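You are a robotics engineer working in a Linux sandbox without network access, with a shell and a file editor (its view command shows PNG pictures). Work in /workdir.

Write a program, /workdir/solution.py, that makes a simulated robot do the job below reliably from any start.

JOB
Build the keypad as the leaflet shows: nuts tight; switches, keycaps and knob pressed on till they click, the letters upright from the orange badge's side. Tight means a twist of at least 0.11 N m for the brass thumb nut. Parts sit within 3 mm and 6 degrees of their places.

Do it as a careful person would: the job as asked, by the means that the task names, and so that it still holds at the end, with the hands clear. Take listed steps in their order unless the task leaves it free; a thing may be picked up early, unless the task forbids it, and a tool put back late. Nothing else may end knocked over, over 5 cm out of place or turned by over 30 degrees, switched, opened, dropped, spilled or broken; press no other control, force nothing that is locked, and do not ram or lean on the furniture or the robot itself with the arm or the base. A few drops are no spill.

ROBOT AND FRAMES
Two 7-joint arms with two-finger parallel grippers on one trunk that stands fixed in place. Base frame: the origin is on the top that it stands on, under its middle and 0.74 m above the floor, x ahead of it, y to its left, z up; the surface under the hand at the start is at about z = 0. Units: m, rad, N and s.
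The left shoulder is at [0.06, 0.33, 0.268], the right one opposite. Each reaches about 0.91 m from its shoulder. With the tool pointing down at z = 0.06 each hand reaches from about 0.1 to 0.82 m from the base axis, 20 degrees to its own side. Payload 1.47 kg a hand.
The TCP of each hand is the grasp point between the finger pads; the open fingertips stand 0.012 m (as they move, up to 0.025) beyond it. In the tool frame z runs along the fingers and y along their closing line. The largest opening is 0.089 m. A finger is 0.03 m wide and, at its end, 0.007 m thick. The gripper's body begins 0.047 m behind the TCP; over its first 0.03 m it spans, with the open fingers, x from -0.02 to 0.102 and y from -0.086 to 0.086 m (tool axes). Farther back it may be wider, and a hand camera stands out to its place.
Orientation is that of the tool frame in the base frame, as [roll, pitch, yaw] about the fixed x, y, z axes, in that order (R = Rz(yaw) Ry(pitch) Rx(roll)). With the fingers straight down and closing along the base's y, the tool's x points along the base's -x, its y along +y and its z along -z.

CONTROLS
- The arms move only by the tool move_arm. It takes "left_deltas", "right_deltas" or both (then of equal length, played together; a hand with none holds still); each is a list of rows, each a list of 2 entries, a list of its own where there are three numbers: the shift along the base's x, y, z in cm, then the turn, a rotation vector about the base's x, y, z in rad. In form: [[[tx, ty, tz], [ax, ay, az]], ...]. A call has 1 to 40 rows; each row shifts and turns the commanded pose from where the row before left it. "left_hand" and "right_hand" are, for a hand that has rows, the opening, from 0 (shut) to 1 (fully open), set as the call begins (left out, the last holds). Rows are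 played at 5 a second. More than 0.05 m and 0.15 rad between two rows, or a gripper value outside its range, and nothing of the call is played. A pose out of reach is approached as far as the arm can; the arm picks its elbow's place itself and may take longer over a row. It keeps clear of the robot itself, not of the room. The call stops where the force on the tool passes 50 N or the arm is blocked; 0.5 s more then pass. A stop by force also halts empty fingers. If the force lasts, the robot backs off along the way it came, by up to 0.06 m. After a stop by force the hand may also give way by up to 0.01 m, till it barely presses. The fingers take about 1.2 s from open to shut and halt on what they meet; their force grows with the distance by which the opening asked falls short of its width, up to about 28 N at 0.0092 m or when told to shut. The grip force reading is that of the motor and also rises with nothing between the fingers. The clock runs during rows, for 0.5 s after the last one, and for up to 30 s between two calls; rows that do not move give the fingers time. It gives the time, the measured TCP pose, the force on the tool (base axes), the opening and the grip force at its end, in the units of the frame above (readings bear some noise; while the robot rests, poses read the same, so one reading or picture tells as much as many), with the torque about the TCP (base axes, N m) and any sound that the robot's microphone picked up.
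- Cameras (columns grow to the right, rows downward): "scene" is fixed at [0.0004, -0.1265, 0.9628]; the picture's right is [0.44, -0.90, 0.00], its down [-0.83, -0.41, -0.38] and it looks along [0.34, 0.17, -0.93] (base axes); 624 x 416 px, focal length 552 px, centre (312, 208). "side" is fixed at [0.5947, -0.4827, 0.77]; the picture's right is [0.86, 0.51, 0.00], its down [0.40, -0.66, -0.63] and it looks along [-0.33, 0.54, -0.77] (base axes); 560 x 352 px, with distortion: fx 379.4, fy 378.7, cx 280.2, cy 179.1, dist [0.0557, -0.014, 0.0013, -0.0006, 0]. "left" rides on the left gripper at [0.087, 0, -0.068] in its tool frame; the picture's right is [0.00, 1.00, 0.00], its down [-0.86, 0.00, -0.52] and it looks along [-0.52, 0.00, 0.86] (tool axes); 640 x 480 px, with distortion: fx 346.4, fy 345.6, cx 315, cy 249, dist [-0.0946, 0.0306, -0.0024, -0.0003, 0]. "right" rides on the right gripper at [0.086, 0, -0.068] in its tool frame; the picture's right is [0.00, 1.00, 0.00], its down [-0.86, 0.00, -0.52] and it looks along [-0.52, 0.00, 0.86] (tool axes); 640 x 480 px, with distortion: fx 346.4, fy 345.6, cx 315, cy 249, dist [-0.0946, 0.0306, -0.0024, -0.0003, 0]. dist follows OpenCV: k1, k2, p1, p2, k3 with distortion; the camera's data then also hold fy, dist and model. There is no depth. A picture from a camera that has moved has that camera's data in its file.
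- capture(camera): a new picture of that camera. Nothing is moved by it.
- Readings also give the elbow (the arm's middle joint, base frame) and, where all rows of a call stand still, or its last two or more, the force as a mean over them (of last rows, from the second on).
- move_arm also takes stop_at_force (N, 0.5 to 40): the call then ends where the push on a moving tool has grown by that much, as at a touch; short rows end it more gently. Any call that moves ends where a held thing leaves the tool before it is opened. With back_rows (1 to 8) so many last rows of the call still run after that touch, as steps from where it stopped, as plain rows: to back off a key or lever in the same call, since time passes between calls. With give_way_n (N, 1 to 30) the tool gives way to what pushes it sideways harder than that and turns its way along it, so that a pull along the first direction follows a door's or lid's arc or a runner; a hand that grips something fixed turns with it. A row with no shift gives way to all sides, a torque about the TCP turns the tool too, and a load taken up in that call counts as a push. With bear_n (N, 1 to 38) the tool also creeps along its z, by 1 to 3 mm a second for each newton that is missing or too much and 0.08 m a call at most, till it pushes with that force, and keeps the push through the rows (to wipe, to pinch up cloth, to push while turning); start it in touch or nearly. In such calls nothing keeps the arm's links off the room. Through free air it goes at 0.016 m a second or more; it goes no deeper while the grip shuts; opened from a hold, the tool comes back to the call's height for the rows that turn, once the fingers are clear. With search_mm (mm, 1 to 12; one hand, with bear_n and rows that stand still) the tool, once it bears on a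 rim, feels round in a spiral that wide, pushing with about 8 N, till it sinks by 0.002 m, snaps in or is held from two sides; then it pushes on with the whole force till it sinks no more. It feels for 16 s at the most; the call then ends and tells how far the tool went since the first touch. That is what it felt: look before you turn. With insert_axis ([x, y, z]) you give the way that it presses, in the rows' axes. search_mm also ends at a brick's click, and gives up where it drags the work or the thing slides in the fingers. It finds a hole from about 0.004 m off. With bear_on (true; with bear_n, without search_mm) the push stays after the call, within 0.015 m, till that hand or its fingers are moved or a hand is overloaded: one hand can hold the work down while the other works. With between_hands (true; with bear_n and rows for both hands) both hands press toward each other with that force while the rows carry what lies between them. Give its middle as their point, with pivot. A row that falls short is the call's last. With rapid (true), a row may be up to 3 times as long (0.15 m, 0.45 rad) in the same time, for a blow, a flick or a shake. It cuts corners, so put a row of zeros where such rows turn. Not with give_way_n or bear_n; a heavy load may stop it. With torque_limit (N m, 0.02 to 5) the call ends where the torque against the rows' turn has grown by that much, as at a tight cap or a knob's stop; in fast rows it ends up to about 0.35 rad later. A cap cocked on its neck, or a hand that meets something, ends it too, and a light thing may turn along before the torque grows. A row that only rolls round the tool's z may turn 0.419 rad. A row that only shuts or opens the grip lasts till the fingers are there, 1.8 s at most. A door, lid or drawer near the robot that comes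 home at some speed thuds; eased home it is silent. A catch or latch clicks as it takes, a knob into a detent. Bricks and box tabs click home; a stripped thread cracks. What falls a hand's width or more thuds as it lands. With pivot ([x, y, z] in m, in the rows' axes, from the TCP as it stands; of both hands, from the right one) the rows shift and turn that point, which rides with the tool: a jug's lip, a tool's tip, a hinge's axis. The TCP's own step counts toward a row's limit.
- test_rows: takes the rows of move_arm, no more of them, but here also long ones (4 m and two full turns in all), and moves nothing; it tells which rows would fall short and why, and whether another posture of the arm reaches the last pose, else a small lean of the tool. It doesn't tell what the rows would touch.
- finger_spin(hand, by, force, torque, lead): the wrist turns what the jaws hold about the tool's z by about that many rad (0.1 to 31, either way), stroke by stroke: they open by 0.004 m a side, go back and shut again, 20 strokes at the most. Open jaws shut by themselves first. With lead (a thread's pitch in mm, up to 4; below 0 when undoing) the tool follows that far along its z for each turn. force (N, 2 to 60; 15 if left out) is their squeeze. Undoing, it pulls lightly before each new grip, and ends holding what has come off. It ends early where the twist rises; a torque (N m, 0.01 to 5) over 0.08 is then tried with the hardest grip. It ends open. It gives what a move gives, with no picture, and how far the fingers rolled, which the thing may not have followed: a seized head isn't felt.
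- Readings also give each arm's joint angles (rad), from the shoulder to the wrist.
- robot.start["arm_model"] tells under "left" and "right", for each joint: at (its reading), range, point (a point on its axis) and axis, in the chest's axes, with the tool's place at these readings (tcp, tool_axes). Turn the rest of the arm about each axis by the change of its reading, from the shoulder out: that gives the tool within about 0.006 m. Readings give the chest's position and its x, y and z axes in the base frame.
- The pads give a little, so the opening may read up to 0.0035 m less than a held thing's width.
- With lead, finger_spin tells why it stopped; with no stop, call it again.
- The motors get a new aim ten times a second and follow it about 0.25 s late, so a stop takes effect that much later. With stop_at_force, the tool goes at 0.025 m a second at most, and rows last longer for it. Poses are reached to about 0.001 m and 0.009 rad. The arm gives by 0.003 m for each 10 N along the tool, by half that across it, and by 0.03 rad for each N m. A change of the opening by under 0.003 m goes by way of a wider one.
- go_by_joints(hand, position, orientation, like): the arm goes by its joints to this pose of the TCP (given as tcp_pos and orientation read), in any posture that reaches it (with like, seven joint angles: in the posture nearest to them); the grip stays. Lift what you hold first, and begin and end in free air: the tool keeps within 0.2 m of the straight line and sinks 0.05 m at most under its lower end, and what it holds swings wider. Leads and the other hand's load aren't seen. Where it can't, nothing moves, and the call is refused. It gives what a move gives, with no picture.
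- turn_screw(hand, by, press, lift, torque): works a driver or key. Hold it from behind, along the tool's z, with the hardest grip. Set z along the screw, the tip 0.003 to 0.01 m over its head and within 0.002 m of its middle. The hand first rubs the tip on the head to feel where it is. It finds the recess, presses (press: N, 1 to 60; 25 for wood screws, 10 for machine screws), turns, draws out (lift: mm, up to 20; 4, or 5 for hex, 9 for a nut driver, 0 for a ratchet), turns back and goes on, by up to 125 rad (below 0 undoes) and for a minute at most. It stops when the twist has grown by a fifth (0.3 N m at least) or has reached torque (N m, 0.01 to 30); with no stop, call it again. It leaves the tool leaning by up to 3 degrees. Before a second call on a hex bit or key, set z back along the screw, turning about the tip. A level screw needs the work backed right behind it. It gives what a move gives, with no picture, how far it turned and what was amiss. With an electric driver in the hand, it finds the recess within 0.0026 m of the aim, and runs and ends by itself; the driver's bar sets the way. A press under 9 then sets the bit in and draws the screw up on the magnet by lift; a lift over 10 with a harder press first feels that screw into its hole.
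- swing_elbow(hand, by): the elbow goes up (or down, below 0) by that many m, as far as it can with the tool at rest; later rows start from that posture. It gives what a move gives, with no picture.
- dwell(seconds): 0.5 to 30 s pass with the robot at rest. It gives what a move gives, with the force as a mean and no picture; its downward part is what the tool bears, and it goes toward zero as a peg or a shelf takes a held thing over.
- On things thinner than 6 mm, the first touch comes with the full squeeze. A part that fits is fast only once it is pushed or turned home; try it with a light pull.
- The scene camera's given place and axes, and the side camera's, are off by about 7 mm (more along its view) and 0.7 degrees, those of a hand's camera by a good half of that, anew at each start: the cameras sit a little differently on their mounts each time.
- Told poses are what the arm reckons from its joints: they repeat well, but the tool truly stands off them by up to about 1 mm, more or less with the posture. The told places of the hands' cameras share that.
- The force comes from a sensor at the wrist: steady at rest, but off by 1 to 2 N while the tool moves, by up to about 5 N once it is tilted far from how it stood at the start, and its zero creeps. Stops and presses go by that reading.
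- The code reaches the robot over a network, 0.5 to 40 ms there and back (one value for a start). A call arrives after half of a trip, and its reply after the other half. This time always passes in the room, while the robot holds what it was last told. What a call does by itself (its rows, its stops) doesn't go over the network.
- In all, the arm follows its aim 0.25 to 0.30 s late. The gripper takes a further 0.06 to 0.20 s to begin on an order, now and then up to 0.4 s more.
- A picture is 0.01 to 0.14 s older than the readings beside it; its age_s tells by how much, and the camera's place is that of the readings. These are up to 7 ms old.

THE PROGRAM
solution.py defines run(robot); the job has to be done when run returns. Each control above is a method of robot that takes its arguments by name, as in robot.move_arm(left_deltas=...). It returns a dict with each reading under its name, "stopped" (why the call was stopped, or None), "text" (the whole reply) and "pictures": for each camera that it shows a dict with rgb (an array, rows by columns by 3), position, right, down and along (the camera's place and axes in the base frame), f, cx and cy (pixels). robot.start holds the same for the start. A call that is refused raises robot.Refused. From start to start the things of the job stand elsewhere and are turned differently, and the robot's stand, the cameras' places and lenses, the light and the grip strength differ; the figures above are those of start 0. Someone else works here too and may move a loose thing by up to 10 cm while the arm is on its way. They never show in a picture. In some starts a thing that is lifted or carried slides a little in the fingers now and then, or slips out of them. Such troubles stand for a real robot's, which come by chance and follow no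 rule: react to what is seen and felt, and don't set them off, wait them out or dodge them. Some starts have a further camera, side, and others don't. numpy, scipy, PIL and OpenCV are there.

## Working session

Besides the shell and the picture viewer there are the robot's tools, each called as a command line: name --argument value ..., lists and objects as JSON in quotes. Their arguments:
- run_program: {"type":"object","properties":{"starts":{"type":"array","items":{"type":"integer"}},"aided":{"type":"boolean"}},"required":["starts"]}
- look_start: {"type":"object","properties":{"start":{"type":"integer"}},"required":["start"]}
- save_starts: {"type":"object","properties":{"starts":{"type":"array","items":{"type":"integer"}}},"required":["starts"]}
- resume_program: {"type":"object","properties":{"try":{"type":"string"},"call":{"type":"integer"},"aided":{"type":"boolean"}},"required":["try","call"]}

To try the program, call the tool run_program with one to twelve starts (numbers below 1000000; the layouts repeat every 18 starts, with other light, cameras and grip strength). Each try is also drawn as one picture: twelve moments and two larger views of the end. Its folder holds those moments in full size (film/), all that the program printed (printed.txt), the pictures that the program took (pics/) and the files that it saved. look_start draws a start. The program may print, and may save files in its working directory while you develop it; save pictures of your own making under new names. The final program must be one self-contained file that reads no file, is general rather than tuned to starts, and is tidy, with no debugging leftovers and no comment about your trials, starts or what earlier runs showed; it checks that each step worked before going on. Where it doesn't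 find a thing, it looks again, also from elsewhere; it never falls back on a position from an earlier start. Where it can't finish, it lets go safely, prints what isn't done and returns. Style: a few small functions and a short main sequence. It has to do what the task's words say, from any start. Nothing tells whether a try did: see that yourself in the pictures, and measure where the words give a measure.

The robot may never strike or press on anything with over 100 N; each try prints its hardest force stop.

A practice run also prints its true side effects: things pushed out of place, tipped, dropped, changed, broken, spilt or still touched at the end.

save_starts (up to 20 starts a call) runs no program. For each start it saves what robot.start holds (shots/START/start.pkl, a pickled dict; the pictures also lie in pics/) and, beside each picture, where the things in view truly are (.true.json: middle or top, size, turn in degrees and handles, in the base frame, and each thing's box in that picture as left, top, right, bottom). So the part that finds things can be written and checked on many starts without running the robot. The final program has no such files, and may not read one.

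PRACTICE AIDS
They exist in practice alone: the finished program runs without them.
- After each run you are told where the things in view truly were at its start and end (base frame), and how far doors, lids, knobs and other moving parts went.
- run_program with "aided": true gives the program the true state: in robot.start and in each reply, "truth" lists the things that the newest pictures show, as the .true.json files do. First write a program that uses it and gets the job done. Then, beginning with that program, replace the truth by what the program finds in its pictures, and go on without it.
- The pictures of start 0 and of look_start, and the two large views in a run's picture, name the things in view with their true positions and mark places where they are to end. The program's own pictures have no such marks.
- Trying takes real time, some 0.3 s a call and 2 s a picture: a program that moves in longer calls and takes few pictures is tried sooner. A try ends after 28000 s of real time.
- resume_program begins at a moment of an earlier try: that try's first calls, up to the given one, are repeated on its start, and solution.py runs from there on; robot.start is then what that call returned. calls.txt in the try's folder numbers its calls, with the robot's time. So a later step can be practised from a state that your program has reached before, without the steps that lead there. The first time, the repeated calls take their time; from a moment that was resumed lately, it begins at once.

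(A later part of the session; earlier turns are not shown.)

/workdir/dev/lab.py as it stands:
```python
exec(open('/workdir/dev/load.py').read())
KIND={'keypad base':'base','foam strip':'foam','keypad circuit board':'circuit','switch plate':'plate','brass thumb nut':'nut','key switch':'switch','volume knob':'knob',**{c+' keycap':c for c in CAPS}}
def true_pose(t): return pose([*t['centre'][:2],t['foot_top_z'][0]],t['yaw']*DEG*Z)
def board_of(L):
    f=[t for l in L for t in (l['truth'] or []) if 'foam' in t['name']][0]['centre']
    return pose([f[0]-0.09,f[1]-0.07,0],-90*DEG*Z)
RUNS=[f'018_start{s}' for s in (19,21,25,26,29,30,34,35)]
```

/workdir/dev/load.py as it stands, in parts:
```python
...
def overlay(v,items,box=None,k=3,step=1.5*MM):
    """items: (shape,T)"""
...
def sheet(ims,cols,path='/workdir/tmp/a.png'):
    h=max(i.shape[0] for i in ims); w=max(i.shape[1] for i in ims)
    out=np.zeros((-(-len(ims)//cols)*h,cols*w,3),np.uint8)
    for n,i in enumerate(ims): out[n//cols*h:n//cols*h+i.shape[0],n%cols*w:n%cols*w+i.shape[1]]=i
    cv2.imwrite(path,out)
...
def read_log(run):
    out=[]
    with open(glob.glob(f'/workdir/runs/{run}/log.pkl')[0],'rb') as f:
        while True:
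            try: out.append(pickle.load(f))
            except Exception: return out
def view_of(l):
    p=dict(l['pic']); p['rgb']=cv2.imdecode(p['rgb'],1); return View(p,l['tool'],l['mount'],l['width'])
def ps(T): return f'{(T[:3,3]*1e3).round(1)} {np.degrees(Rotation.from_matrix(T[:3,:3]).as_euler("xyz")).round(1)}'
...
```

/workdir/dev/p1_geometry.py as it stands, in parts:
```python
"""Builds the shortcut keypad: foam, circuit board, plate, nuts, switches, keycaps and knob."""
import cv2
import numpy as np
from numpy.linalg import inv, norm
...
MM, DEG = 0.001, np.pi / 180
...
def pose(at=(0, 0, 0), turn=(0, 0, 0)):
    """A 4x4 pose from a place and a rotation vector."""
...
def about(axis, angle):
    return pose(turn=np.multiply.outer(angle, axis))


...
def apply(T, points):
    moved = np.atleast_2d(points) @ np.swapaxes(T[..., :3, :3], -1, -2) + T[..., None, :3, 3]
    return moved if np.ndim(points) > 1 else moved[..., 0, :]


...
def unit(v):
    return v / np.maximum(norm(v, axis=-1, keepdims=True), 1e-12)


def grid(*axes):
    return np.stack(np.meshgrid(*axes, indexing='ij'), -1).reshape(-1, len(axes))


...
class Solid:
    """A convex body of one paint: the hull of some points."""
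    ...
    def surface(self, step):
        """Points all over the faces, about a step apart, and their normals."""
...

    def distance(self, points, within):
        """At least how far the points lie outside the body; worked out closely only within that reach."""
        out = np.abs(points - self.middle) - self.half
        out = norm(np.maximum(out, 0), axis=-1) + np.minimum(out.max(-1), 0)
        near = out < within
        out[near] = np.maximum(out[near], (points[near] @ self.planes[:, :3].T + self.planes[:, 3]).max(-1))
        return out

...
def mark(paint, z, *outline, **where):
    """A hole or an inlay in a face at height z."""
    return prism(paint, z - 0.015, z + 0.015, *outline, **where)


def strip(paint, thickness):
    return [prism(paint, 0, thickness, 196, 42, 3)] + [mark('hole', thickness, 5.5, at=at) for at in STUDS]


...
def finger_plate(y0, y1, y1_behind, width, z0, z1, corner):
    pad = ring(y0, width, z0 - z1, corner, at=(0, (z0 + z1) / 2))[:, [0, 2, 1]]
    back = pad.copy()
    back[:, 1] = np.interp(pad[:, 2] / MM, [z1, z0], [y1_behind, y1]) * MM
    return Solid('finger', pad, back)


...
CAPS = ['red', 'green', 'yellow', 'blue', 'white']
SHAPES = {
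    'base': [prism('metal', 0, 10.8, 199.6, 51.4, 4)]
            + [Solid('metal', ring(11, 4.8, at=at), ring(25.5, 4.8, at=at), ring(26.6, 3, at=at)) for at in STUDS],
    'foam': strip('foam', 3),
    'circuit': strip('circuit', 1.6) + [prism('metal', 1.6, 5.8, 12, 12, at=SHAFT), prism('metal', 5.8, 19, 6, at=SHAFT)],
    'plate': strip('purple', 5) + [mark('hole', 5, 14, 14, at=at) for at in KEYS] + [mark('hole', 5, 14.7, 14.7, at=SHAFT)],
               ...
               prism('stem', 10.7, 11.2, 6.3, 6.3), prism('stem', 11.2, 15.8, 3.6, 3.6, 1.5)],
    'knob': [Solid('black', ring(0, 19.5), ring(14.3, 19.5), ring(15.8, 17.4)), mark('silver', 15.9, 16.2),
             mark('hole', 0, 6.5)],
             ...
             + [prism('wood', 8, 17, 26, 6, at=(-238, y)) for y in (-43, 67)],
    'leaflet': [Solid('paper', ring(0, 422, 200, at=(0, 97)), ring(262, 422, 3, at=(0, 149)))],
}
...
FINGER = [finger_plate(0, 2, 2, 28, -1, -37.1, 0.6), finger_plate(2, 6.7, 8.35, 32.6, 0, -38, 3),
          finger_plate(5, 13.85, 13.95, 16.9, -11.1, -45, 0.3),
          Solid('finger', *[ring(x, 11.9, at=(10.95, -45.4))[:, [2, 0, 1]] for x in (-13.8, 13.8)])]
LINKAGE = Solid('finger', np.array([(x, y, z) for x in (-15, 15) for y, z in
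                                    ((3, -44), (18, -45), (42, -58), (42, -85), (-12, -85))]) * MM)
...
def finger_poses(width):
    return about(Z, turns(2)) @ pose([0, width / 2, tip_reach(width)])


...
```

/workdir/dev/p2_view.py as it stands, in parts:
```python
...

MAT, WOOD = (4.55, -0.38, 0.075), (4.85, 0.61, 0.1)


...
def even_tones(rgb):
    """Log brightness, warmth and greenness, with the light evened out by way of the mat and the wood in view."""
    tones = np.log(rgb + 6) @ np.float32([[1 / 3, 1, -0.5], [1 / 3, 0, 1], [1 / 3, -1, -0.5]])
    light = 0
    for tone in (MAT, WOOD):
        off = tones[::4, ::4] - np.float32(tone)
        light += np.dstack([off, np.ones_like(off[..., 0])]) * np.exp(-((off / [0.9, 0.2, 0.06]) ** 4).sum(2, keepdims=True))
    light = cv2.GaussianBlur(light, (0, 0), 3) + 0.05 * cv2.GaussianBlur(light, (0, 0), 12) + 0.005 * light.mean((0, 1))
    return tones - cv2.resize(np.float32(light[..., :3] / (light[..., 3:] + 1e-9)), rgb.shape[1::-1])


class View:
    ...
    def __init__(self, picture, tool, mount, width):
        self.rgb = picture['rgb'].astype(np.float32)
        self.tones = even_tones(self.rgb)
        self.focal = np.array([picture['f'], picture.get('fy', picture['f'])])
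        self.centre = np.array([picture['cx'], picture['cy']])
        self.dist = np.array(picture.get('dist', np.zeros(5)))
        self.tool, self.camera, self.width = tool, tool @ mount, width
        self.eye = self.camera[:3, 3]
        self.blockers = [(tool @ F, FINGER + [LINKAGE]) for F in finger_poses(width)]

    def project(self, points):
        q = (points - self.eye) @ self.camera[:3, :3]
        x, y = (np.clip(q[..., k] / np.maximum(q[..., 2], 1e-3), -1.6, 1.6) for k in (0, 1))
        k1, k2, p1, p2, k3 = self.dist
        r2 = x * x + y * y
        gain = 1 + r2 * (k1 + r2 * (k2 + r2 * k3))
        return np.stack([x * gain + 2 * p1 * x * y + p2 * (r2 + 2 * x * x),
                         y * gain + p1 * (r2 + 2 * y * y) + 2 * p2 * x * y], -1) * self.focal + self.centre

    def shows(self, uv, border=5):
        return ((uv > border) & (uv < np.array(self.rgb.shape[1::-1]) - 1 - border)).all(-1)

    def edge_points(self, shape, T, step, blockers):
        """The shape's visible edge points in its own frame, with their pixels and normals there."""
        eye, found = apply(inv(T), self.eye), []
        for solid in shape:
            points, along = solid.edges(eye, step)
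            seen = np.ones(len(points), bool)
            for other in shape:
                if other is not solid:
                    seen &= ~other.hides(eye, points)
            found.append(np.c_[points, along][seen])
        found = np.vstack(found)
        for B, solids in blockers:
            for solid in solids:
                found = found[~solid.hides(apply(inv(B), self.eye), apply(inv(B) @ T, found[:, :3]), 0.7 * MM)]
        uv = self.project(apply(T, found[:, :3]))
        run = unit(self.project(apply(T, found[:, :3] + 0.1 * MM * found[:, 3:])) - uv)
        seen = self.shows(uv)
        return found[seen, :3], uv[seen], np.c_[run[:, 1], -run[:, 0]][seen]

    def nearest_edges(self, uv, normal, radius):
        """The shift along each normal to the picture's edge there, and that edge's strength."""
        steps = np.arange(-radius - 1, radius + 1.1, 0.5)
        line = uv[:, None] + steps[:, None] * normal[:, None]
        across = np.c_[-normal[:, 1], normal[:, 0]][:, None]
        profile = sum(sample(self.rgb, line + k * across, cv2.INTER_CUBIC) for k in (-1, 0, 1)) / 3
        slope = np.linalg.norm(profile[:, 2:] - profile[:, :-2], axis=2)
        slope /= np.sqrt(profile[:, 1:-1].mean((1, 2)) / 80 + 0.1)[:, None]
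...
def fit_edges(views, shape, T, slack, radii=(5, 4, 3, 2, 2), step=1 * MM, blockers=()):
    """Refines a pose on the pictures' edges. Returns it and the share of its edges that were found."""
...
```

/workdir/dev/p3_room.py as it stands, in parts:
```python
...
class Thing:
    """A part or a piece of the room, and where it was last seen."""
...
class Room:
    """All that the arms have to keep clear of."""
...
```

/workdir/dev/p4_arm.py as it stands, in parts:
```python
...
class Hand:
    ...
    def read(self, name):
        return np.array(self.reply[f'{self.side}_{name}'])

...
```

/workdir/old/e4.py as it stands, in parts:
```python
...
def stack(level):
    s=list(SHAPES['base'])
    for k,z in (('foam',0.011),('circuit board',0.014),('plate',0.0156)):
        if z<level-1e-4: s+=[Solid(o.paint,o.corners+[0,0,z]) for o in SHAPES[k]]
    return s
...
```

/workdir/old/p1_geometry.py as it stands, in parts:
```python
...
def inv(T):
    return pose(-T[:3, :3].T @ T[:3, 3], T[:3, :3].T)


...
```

```bash
cd /workdir; cat > tmp/v1.py <<'E'
exec(open('/workdir/dev/lab.py').read())
L=read_log('018_start25'); S=[l for l in L if l['tag']=='survey']
sheet([cv2.resize(cv2.imdecode(l['pic']['rgb'],1)[:,:,::-1],None,fx=0.75,fy=0.75,interpolation=cv2.INTER_AREA) for l in S],4)
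E
python3 tmp/v1.py; ls -la runs/018_start*/log.pkl; ls tmp | head -100
```

```text
-rw-r--r-- 1 agent agent 15755250 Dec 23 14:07 runs/018_start19/log.pkl
-rw-r--r-- 1 agent agent        0 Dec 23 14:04 runs/018_start20/log.pkl
-rw-r--r-- 1 agent agent 18627096 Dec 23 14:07 runs/018_start21/log.pkl
-rw-r--r-- 1 agent agent        0 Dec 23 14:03 runs/018_start23/log.pkl
-rw-r--r-- 1 agent agent 16999259 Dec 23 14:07 runs/018_start25/log.pkl
-rw-r--r-- 1 agent agent 15620192 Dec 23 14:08 runs/018_start26/log.pkl
-rw-r--r-- 1 agent agent        0 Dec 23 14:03 runs/018_start28/log.pkl
-rw-r--r-- 1 agent agent 18144524 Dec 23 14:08 runs/018_start29/log.pkl
-rw-r--r-- 1 agent agent 17397985 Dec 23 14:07 runs/018_start30/log.pkl
-rw-r--r-- 1 agent agent        0 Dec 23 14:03 runs/018_start33/log.pkl
-rw-r--r-- 1 agent agent 18930820 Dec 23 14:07 runs/018_start34/log.pkl
-rw-r--r-- 1 agent agent 18142107 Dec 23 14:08 runs/018_start35/log.pkl
a.png
b.png
finger.pkl
log.pkl
mounts.pkl
out.txt
scenes0.png
scenes1.png
scenes2.png
tones.pkl
truth.py
v1.py
```

View /workdir/tmp/a.png

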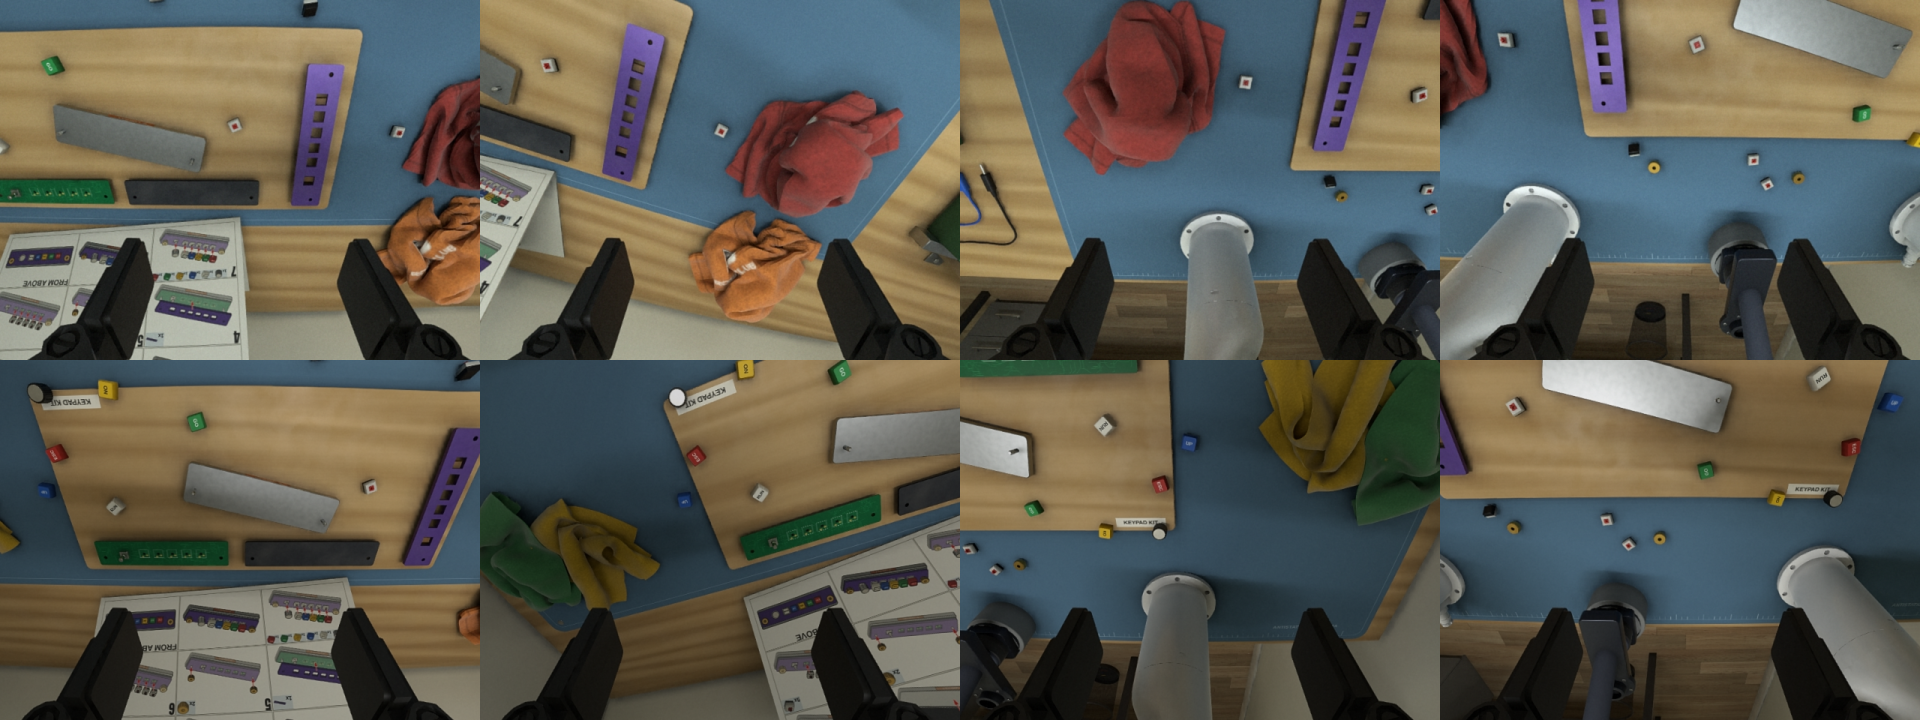

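```bash
cd /workdir; cat > tmp/v2.py <<'E'
exec(open('/workdir/dev/lab.py').read())
PAINTS = {
    'mat': ((4.55, -0.38, 0.075), (0.7, 0.15, 0.06)), 'wood': ((4.85, 0.61, 0.1), (0.7, 0.16, 0.06)),
    'red': ((4.35, 1.15, -0.4), (1, 0.65, 0.3)), 'green': ((4.35, -0.2, 0.68), (0.9, 0.5, 0.45)),
    'yellow': ((4.55, 1.65, 0.6), (0.8, 0.7, 0.35)), 'brass': ((4.7, 0.95, 0.28), (1, 0.55, 0.13)),
    'blue': ((4.4, -0.95, -0.01), (0.9, 0.45, 0.1)), 'white': ((5.3, 0.13, 0.045), (0.8, 0.22, 0.07)),
    'black': ((3.3, 0.1, 0.07), (0.75, 0.9, 0.15)), 'foam': ((4.1, 0.08, 0.03), (0.4, 0.2, 0.07)),
    'purple': ((4.8, -0.22, -0.35), (0.8, 0.3, 0.2)),'orange':((4.7,1.4,0.05),(1.0,0.5,0.13))}
COL={'mat':(120,90,60),'wood':(80,130,160),'red':(0,0,255),'green':(0,200,0),'yellow':(0,255,255),'brass':(0,160,160),'blue':(255,0,0),'white':(255,255,255),'black':(0,0,0),'foam':(90,90,90),'purple':(200,0,160),'orange':(0,128,255)}
ims=[]
for r,k in (('25',1),('25',6),('19',3),('21',4),('30',5),('34',2)):
    L=read_log('018_start'+r); l=[l for l in L if l['tag']=='survey'][k]; v=view_of(l)
    m=np.stack([1/(1+(((v.tones-np.float32(c))/np.float32(h))**6).sum(2)) for c,h in PAINTS.values()],2)
    im=np.array(list(COL.values()),np.uint8)[m.argmax(2)]; im[m.max(2)<0.4]=(200,150,255)
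    ims+= [v.rgb[:,:,::-1].astype(np.uint8),im]
sheet([cv2.resize(i,None,fx=0.75,fy=0.75,interpolation=cv2.INTER_AREA) for i in ims],4)
E
python3 tmp/v2.py
```

```text
(no output)
```

View /workdir/tmp/a.png

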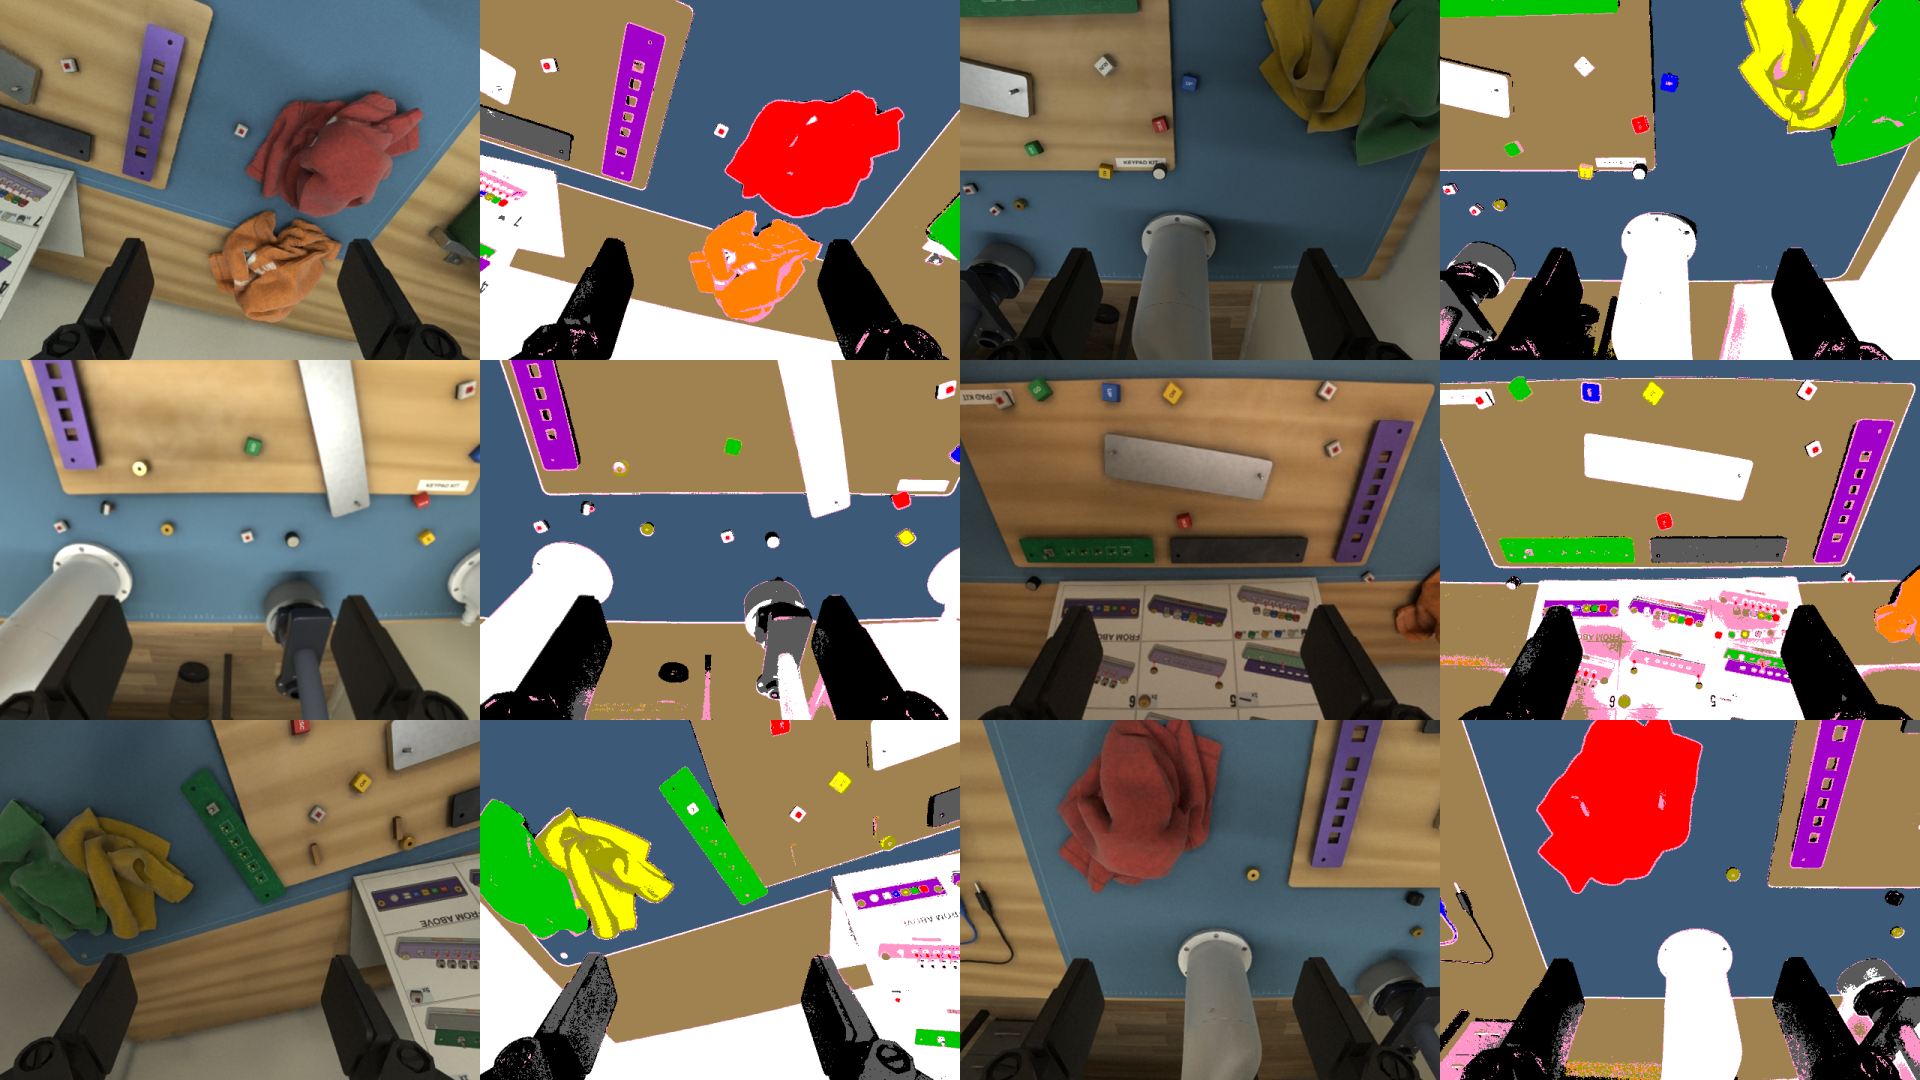

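```bash
cd /workdir; python3 - <<'E'
import re
s=open('dev/p1_geometry.py').read()
s=s.replace("import cv2\n","from functools import cached_property, lru_cache\n\nimport cv2\n",1)
s=s.replace("'metal'","'steel'").replace("'silver'","'steel'").replace("strip('circuit'","strip('green'").replace("'grey'","'white'").replace("'stem'","'red'").replace("'finger'","'robot'")
s=s.replace('''    def distance(self, points, within):''','''    @cached_property
    def skin(self):
        return np.vstack([self.corners, self.surface(self.half.max() / 5)[0]])

    def distance(self, points, within):''')
s=s.replace('''    'leaflet': [''','''    'label': [mark('white', 8, 74, 18, at=(231, -111))],
    'leaflet': [''')
open('dev/p1_geometry.py','w').write(s)

s=open('dev/p2_view.py').read()
s=s.replace('''MAT, WOOD = (4.55, -0.38, 0.075), (4.85, 0.61, 0.1)
''','''# Each paint's log brightness, warmth and greenness, and how far these may be off.
PAINTS = {
    'mat': [(4.55, -0.38, 0.075), (0.7, 0.15, 0.06)], 'wood': [(4.85, 0.61, 0.1), (0.7, 0.16, 0.06)],
    'red': [(4.35, 1.15, -0.4), (1, 0.65, 0.3)], 'green': [(4.35, -0.2, 0.68), (0.9, 0.5, 0.45)],
    'yellow': [(4.55, 1.65, 0.6), (0.9, 0.7, 0.35)], 'blue': [(4.4, -0.95, -0.01), (0.9, 0.45, 0.1)],
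    'white': [(5.3, 0.13, 0.045), (0.85, 0.22, 0.07)], 'black': [(3.3, 0.1, 0.07), (0.8, 0.9, 0.15)],
    'brass': [(4.7, 0.95, 0.28), (1.2, 0.55, 0.13)], 'steel': [(5.2, 0.13, 0.045), (1, 0.22, 0.07)],
    'foam': [(4.1, 0.08, 0.03), (0.45, 0.2, 0.07)], 'purple': [(4.8, -0.22, -0.35), (0.8, 0.3, 0.2)],
    'orange': [(4.7, 1.4, 0.05), (1, 0.6, 0.15)], 'paper': [(5.2, 0.15, 0.05), (0.9, 0.3, 0.1)],
}
''')
s=s.replace('''    for tone in (MAT, WOOD):
        off = tones[::4, ::4] - np.float32(tone)''','''    for paint in ('mat', 'wood'):
        off = tones[::4, ::4] - np.float32(PAINTS[paint][0])''')
s=s.replace('''        self.tones = even_tones(self.rgb)
''','')
s=s.replace('''        self.blockers = [(tool @ F, FINGER + [LINKAGE]) for F in finger_poses(width)]
''','''        self.blockers = [(tool @ F, FINGER + [LINKAGE]) for F in finger_poses(width)]
        self.unexplained, self.maps = None, {}

    @cached_property
    def likeness(self):
        """For each paint, how well each pixel matches it, from 0 to 100."""
        tones = cv2.split(even_tones(self.rgb))
        misses = {paint: sum(cv2.pow((tone - middle) / half, 6) for tone, middle, half in zip(tones, *box))
                  for paint, box in PAINTS.items()}
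        return {paint: np.int8(100 / (1 + miss)) for paint, miss in misses.items()}

    def explain(self, things):
        """From now on, what these things and the fingers account for is no evidence of anything else."""
        masks = {}
        for T, solids in self.blockers + [(thing.pose, thing.shape) for thing in things]:
            for solid in solids:
                points = apply(T, solid.skin)
                uv = self.project(points[(points - self.eye) @ self.camera[:3, 2] > 0.02])
                if solid.paint != 'hole' and self.shows(uv, -40).any():
                    mask = masks.setdefault(solid.paint, np.zeros(self.rgb.shape[:2], np.uint8))
                    cv2.fillConvexPoly(mask, cv2.convexHull(uv.round().astype(np.int32)), 1)
        self.unexplained, self.maps = np.ones(self.rgb.shape[:2], bool), {}
        self.unexplained[[0, -1]] = self.unexplained[:, [0, -1]] = False
        for paint, mask in masks.items():
            theirs = True if paint in ('robot', 'paper') else self.likeness[paint] > 15
            self.unexplained &= ~(theirs & (cv2.dilate(mask, np.ones((7, 7))) > 0))

    def pixels(self, points):
        """The flat index of the pixel where each point shows; of one on the border, if it lies outside."""
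        u, v = np.moveaxis(self.project(points) + 0.5, -1, 0).astype(np.int32)
        height, width = self.rgb.shape[:2]
        return v.clip(0, height - 1) * width + u.clip(0, width - 1)

    def evidence(self, paint, pixels):
        """How much these pixels speak for the paint (up to 1) or against it (down to -1)."""
        if paint not in self.maps:
            match = self.likeness[paint] / np.float32(100)
            ground = np.maximum(self.likeness['mat'], self.likeness['wood'] * (paint != 'wood')) / np.float32(100)
            self.maps[paint] = np.int8(100 * self.unexplained * (match * (1 - 0.7 * ground) - (1 - match) * (0.4 + 0.6 * ground)))
        return self.maps[paint].take(pixels) / np.float32(100)
''')
s=s.replace('''        q = (points - self.eye) @ self.camera[:3, :3]
''','''        q = (points - self.eye.astype(points.dtype)) @ self.camera[:3, :3].astype(points.dtype)
''').replace("k1, k2, p1, p2, k3 = self.dist\n","k1, k2, p1, p2, k3 = self.dist.tolist()\n")
open('dev/p2_view.py','w').write(s)
E
cat > dev/p3b_tmp.txt <<'E'
E
rm dev/p3b_tmp.txt; git init -q . 2>/dev/null; cat > .gitignore <<'E'
runs
shots
tmp
pics
start0
__pycache__
E
git add -A >/dev/null; git commit -qm a; 
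cat > dev/p5_find.py <<'E'


# ------------------------------------------------------------------ finding things

# The parts of the kit and how many there are of each.
LONG = ['base', 'foam', 'circuit', 'plate']
KIT = {**dict.fromkeys(LONG, 1), 'nut': 2, 'switch': 5, **dict.fromkeys(CAPS, 1), 'knob': 1}


@lru_cache(None)
def speckles(kind, count):
    """About so many points on the kind's outer faces, with their normals, sorted by paint."""
    shape, found = SHAPES[kind], {}
    step = np.sqrt(sum(ConvexHull(solid.corners).area for solid in shape) / count)
    for solid in shape:
        points, normals = solid.surface(step)
        gaps = [other.distance(points + 0.03 * MM * normals, MM) for other in shape]
        if solid.paint != 'hole':
            found.setdefault(solid.paint, []).append(np.c_[points, normals][np.min(gaps, 0) > 0])
    return {paint: np.float32(np.vstack(rows)) for paint, rows in found.items()}


def colour_score(views, kind, poses, count):
    """How well the pictures show the kind's paints where it would be at each of the poses; about 1 at best."""
    parts, poses, total = speckles(kind, count), np.float32(poses), 0
    eyes = apply(inv(poses), np.float32([view.eye for view in views]))
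    for paint, rows in parts.items():
        points = apply(poses, rows[:, :3])
        for k, view in enumerate(views):
            facing = np.maximum(unit(eyes[..., k, :] - rows[:, :3].mean(0)) @ rows[:, 3:].T, 0)
            total += (facing * view.evidence(paint, view.pixels(points))).sum(-1)
    return total * 4 / sum(map(len, parts.values())) / len(views)


def climb(views, kind, poses, stride, count=150, rounds=9):
    """Improves the poses on the colour score, by steps up to the stride along and about their axes.
    Gives those that did best, the best first, with their scores."""
    middle = pose(Thing(kind, pose()).middle)
    moving = np.diag(stride)[np.flatnonzero(stride)]
    for scale in np.geomspace(1, 0.15, rounds):
        steps = scale * np.vstack([np.zeros(6), moving, -moving])
        scores = colour_score(views, kind, poses[:, None] @ middle @ pose(steps[:, :3], steps[:, 3:]) @ inv(middle), count)
        up, down = np.split(scores[:, 1:] - scores[:, :1], 2, axis=1)
        step = (up - down) / (np.maximum(-2 * (up + down), np.abs(up - down)) + 1e-3) @ moving * scale
        poses = poses @ middle @ pose(step[:, :3], step[:, 3:]) @ inv(middle)
        poses = poses[np.argsort(-scores.max(1))[:max(6, int(0.7 * len(poses)))]]
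    scores = colour_score(views, kind, poses, count)
    return poses[np.argsort(-scores)], np.sort(scores)[::-1]


class Plan:
    """The table from above, pieced together from pictures."""
    CELL = 2 * MM

    def __init__(self, views):
        xs, ys = np.arange(0, 0.62, self.CELL), np.arange(-0.56, 0.56, self.CELL)
        self.points = grid(xs, ys, [11 * MM]).reshape(len(xs), len(ys), 3)
        self.views, self.pixels = views, [view.pixels(np.float32(self.points)) for view in views]

    def explain(self, things):
        for view in self.views:
            view.explain(things)

    def evidence(self, paints):
        shown = sum(view.unexplained.take(pixels) for view, pixels in zip(self.views, self.pixels))
        return np.float32(sum(np.max([view.evidence(paint, pixels) for paint in paints], 0)
                              for view, pixels in zip(self.views, self.pixels)) / (shown + 0.3))

    def patches(self, paints, half, yaws, count):
        """Poses of the rectangles of that half size which stand out most in these paints."""
        evidence, rim = self.evidence(paints), 8 * MM
        cells = np.arange(-int((norm(half) + rim) / self.CELL) - 1, int((norm(half) + rim) / self.CELL) + 2)
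        offsets = grid(cells, cells, [0]).reshape(len(cells), len(cells), 3) * self.CELL
        merits = []
        for yaw in yaws:
            out = (np.abs(apply(about(Z, -yaw), offsets))[..., :2] - half).max(-1)
            inside, around = out < 0, (out > 2 * MM) & (out < rim)
            merits.append(cv2.filter2D(evidence, -1, np.float32(inside / inside.sum() - 0.6 * around / around.sum())))
        merit, best, found = np.max(merits, 0), np.argmax(merits, 0), []
        for _ in range(count):
            cell = np.unravel_index(merit.argmax(), merit.shape)
            found.append(pose(self.points[cell], yaws[best[cell]] * Z))
            merit[norm(self.points - self.points[cell], axis=2) < 1.5 * half.min()] = -9
        return np.array(found)

    def heaps(self):
        """Bodies that cover the heaps of cloth."""
        for paint in ('red', 'orange', 'yellow', 'green'):
            mask = cv2.morphologyEx(np.uint8(cv2.blur(self.evidence([paint]), (5, 5)) > 0.2), cv2.MORPH_OPEN, np.ones((15, 15)))
            count, labels = cv2.connectedComponents(mask)
            for k in range(1, count):
                foot = self.points[labels == k] * [1, 1, 0]
                yield Thing('cloth', pose(), [Solid(paint, foot, foot + 20 * MM * Z, 0.6 * foot + 0.4 * foot.mean(0) + 70 * MM * Z)])

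    def nearest(self, point, count=4):
        """The pictures that show the point best."""
        shown = [view for view in self.views if view.shows(view.project(point), 12)]
        return sorted(shown, key=lambda view: norm(view.eye - point) - view.unexplained.take(view.pixels(point)))[:count]
E
cat > tmp/v3.py <<'E'
exec(open('/workdir/dev/lab.py').read())
ims=[]
for r in RUNS[:int(sys.argv[1])]:
    L=read_log(r); V=[view_of(l) for l in L if l['tag']=='survey']; t=time.time()
    room=Room(); plan=Plan(V); plan.explain(room.things); print('t',time.time()-t)
    B=plan.patches(['wood'],np.array([0.28,0.125]),np.array([-90,])*DEG,1)[0]; B[2,3]=0
    P,s=climb(V,'board',B[None],[4*MM,4*MM,0,0,0,0.02],3000); print(ps(B),ps(P[0]),s,ps(board_of(L)),time.time()-t)
    B,share=fit_edges(V,SHAPES['board'][:1],P[0],[3*MM,3*MM,0.01*MM,1e-4,1e-4,0.02],step=5*MM); print(ps(B),share)
    g=grid(np.arange(-0.12,0.121,0.04),[0.145,0.185]); 
    P,s=climb(V,'leaflet',B@pose(np.c_[g,0*g[:,0]]),[20*MM,20*MM,0,0,0,0.08],2000); print('leaflet',ps(inv(B)@P[0]),s,time.time()-t)
    im=sum(np.float32(v.rgb.reshape(-1,3)[p])*v.unexplained.take(p)[...,None] for v,p in zip(V,plan.pixels))/(sum(v.unexplained.take(p) for v,p in zip(V,plan.pixels))+0.01)[...,None]
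    ims.append(np.uint8(im[::-1,::-1,::-1]))
    ims.append(cv2.resize(overlay(V[0],[(SHAPES['leaflet'],P[0]),(SHAPES['board'],B),(SHAPES['label'],B)],k=1,step=8*MM),None,fx=0.65,fy=0.65))
    ims.append(cv2.resize(overlay(V[5],[(SHAPES['leaflet'],P[0]),(SHAPES['board'],B),(SHAPES['label'],B)],k=1,step=8*MM),None,fx=0.65,fy=0.65))
sheet(ims,3)
E
python3 tmp/v3.py 4
```

```text
t 0.08809852600097656
[324.  50.   0.] [  0.   0. -90.] [326.2  51.3   0. ] [  0.    0.  -90.1] [0.557] [323.  50.   0.] [  0.   0. -90.] 0.4352860450744629
[324.9  50.3  -0. ] [ -0.  -0. -90.] 0.76765525
leaflet [ -0.7 182.3  -0. ] [0.  0.  5.3] [0.189 0.188 0.188 0.187 0.168 0.168] 0.7383768558502197
t 0.09104084968566895
[324. -98.   0.] [  0.   0. -90.] [ 326.5 -100.5    0. ] [  0.    0.  -90.3] [0.476] [ 323. -100.    0.] [  0.   0. -90.] 0.390641450881958
[325.2 -99.5  -0. ] [ -0.   -0.  -90.1] 0.6729695
leaflet [  6.6 157.6   0. ] [0.  0.  0.6] [0.177 0.176 0.176 0.176 0.175 0.175] 0.6989529132843018
t 0.05204272270202637
[324. -50.   0.] [  0.   0. -90.] [326.3 -49.    0. ] [  0.   0. -90.] [0.525] [323. -50.   0.] [  0.   0. -90.] 0.3414883613586426
[325.1 -50.   -0. ] [ -0.  -0. -90.] 0.79265714
leaflet [ 76. 171.   0.] [0.  0.  6.7] [0.199 0.199 0.197 0.195 0.195 0.193] 0.6448965072631836
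t 0.053467750549316406
[274.   0.   0.] [  0.   0. -90.] [275.4   1.9   0. ] [  0.    0.  -90.1] [0.522] [273.   0.   0.] [  0.   0. -90.] 0.35425448417663574
[275.2  -0.1  -0. ] [ -0.   -0.  -89.9] 0.8286005
leaflet [-31.8 177.3   0. ] [0.  0.  2.8] [0.21  0.209 0.208 0.206 0.205 0.204] 0.6560416221618652bash: git: command not found
bash: git: command not found
```

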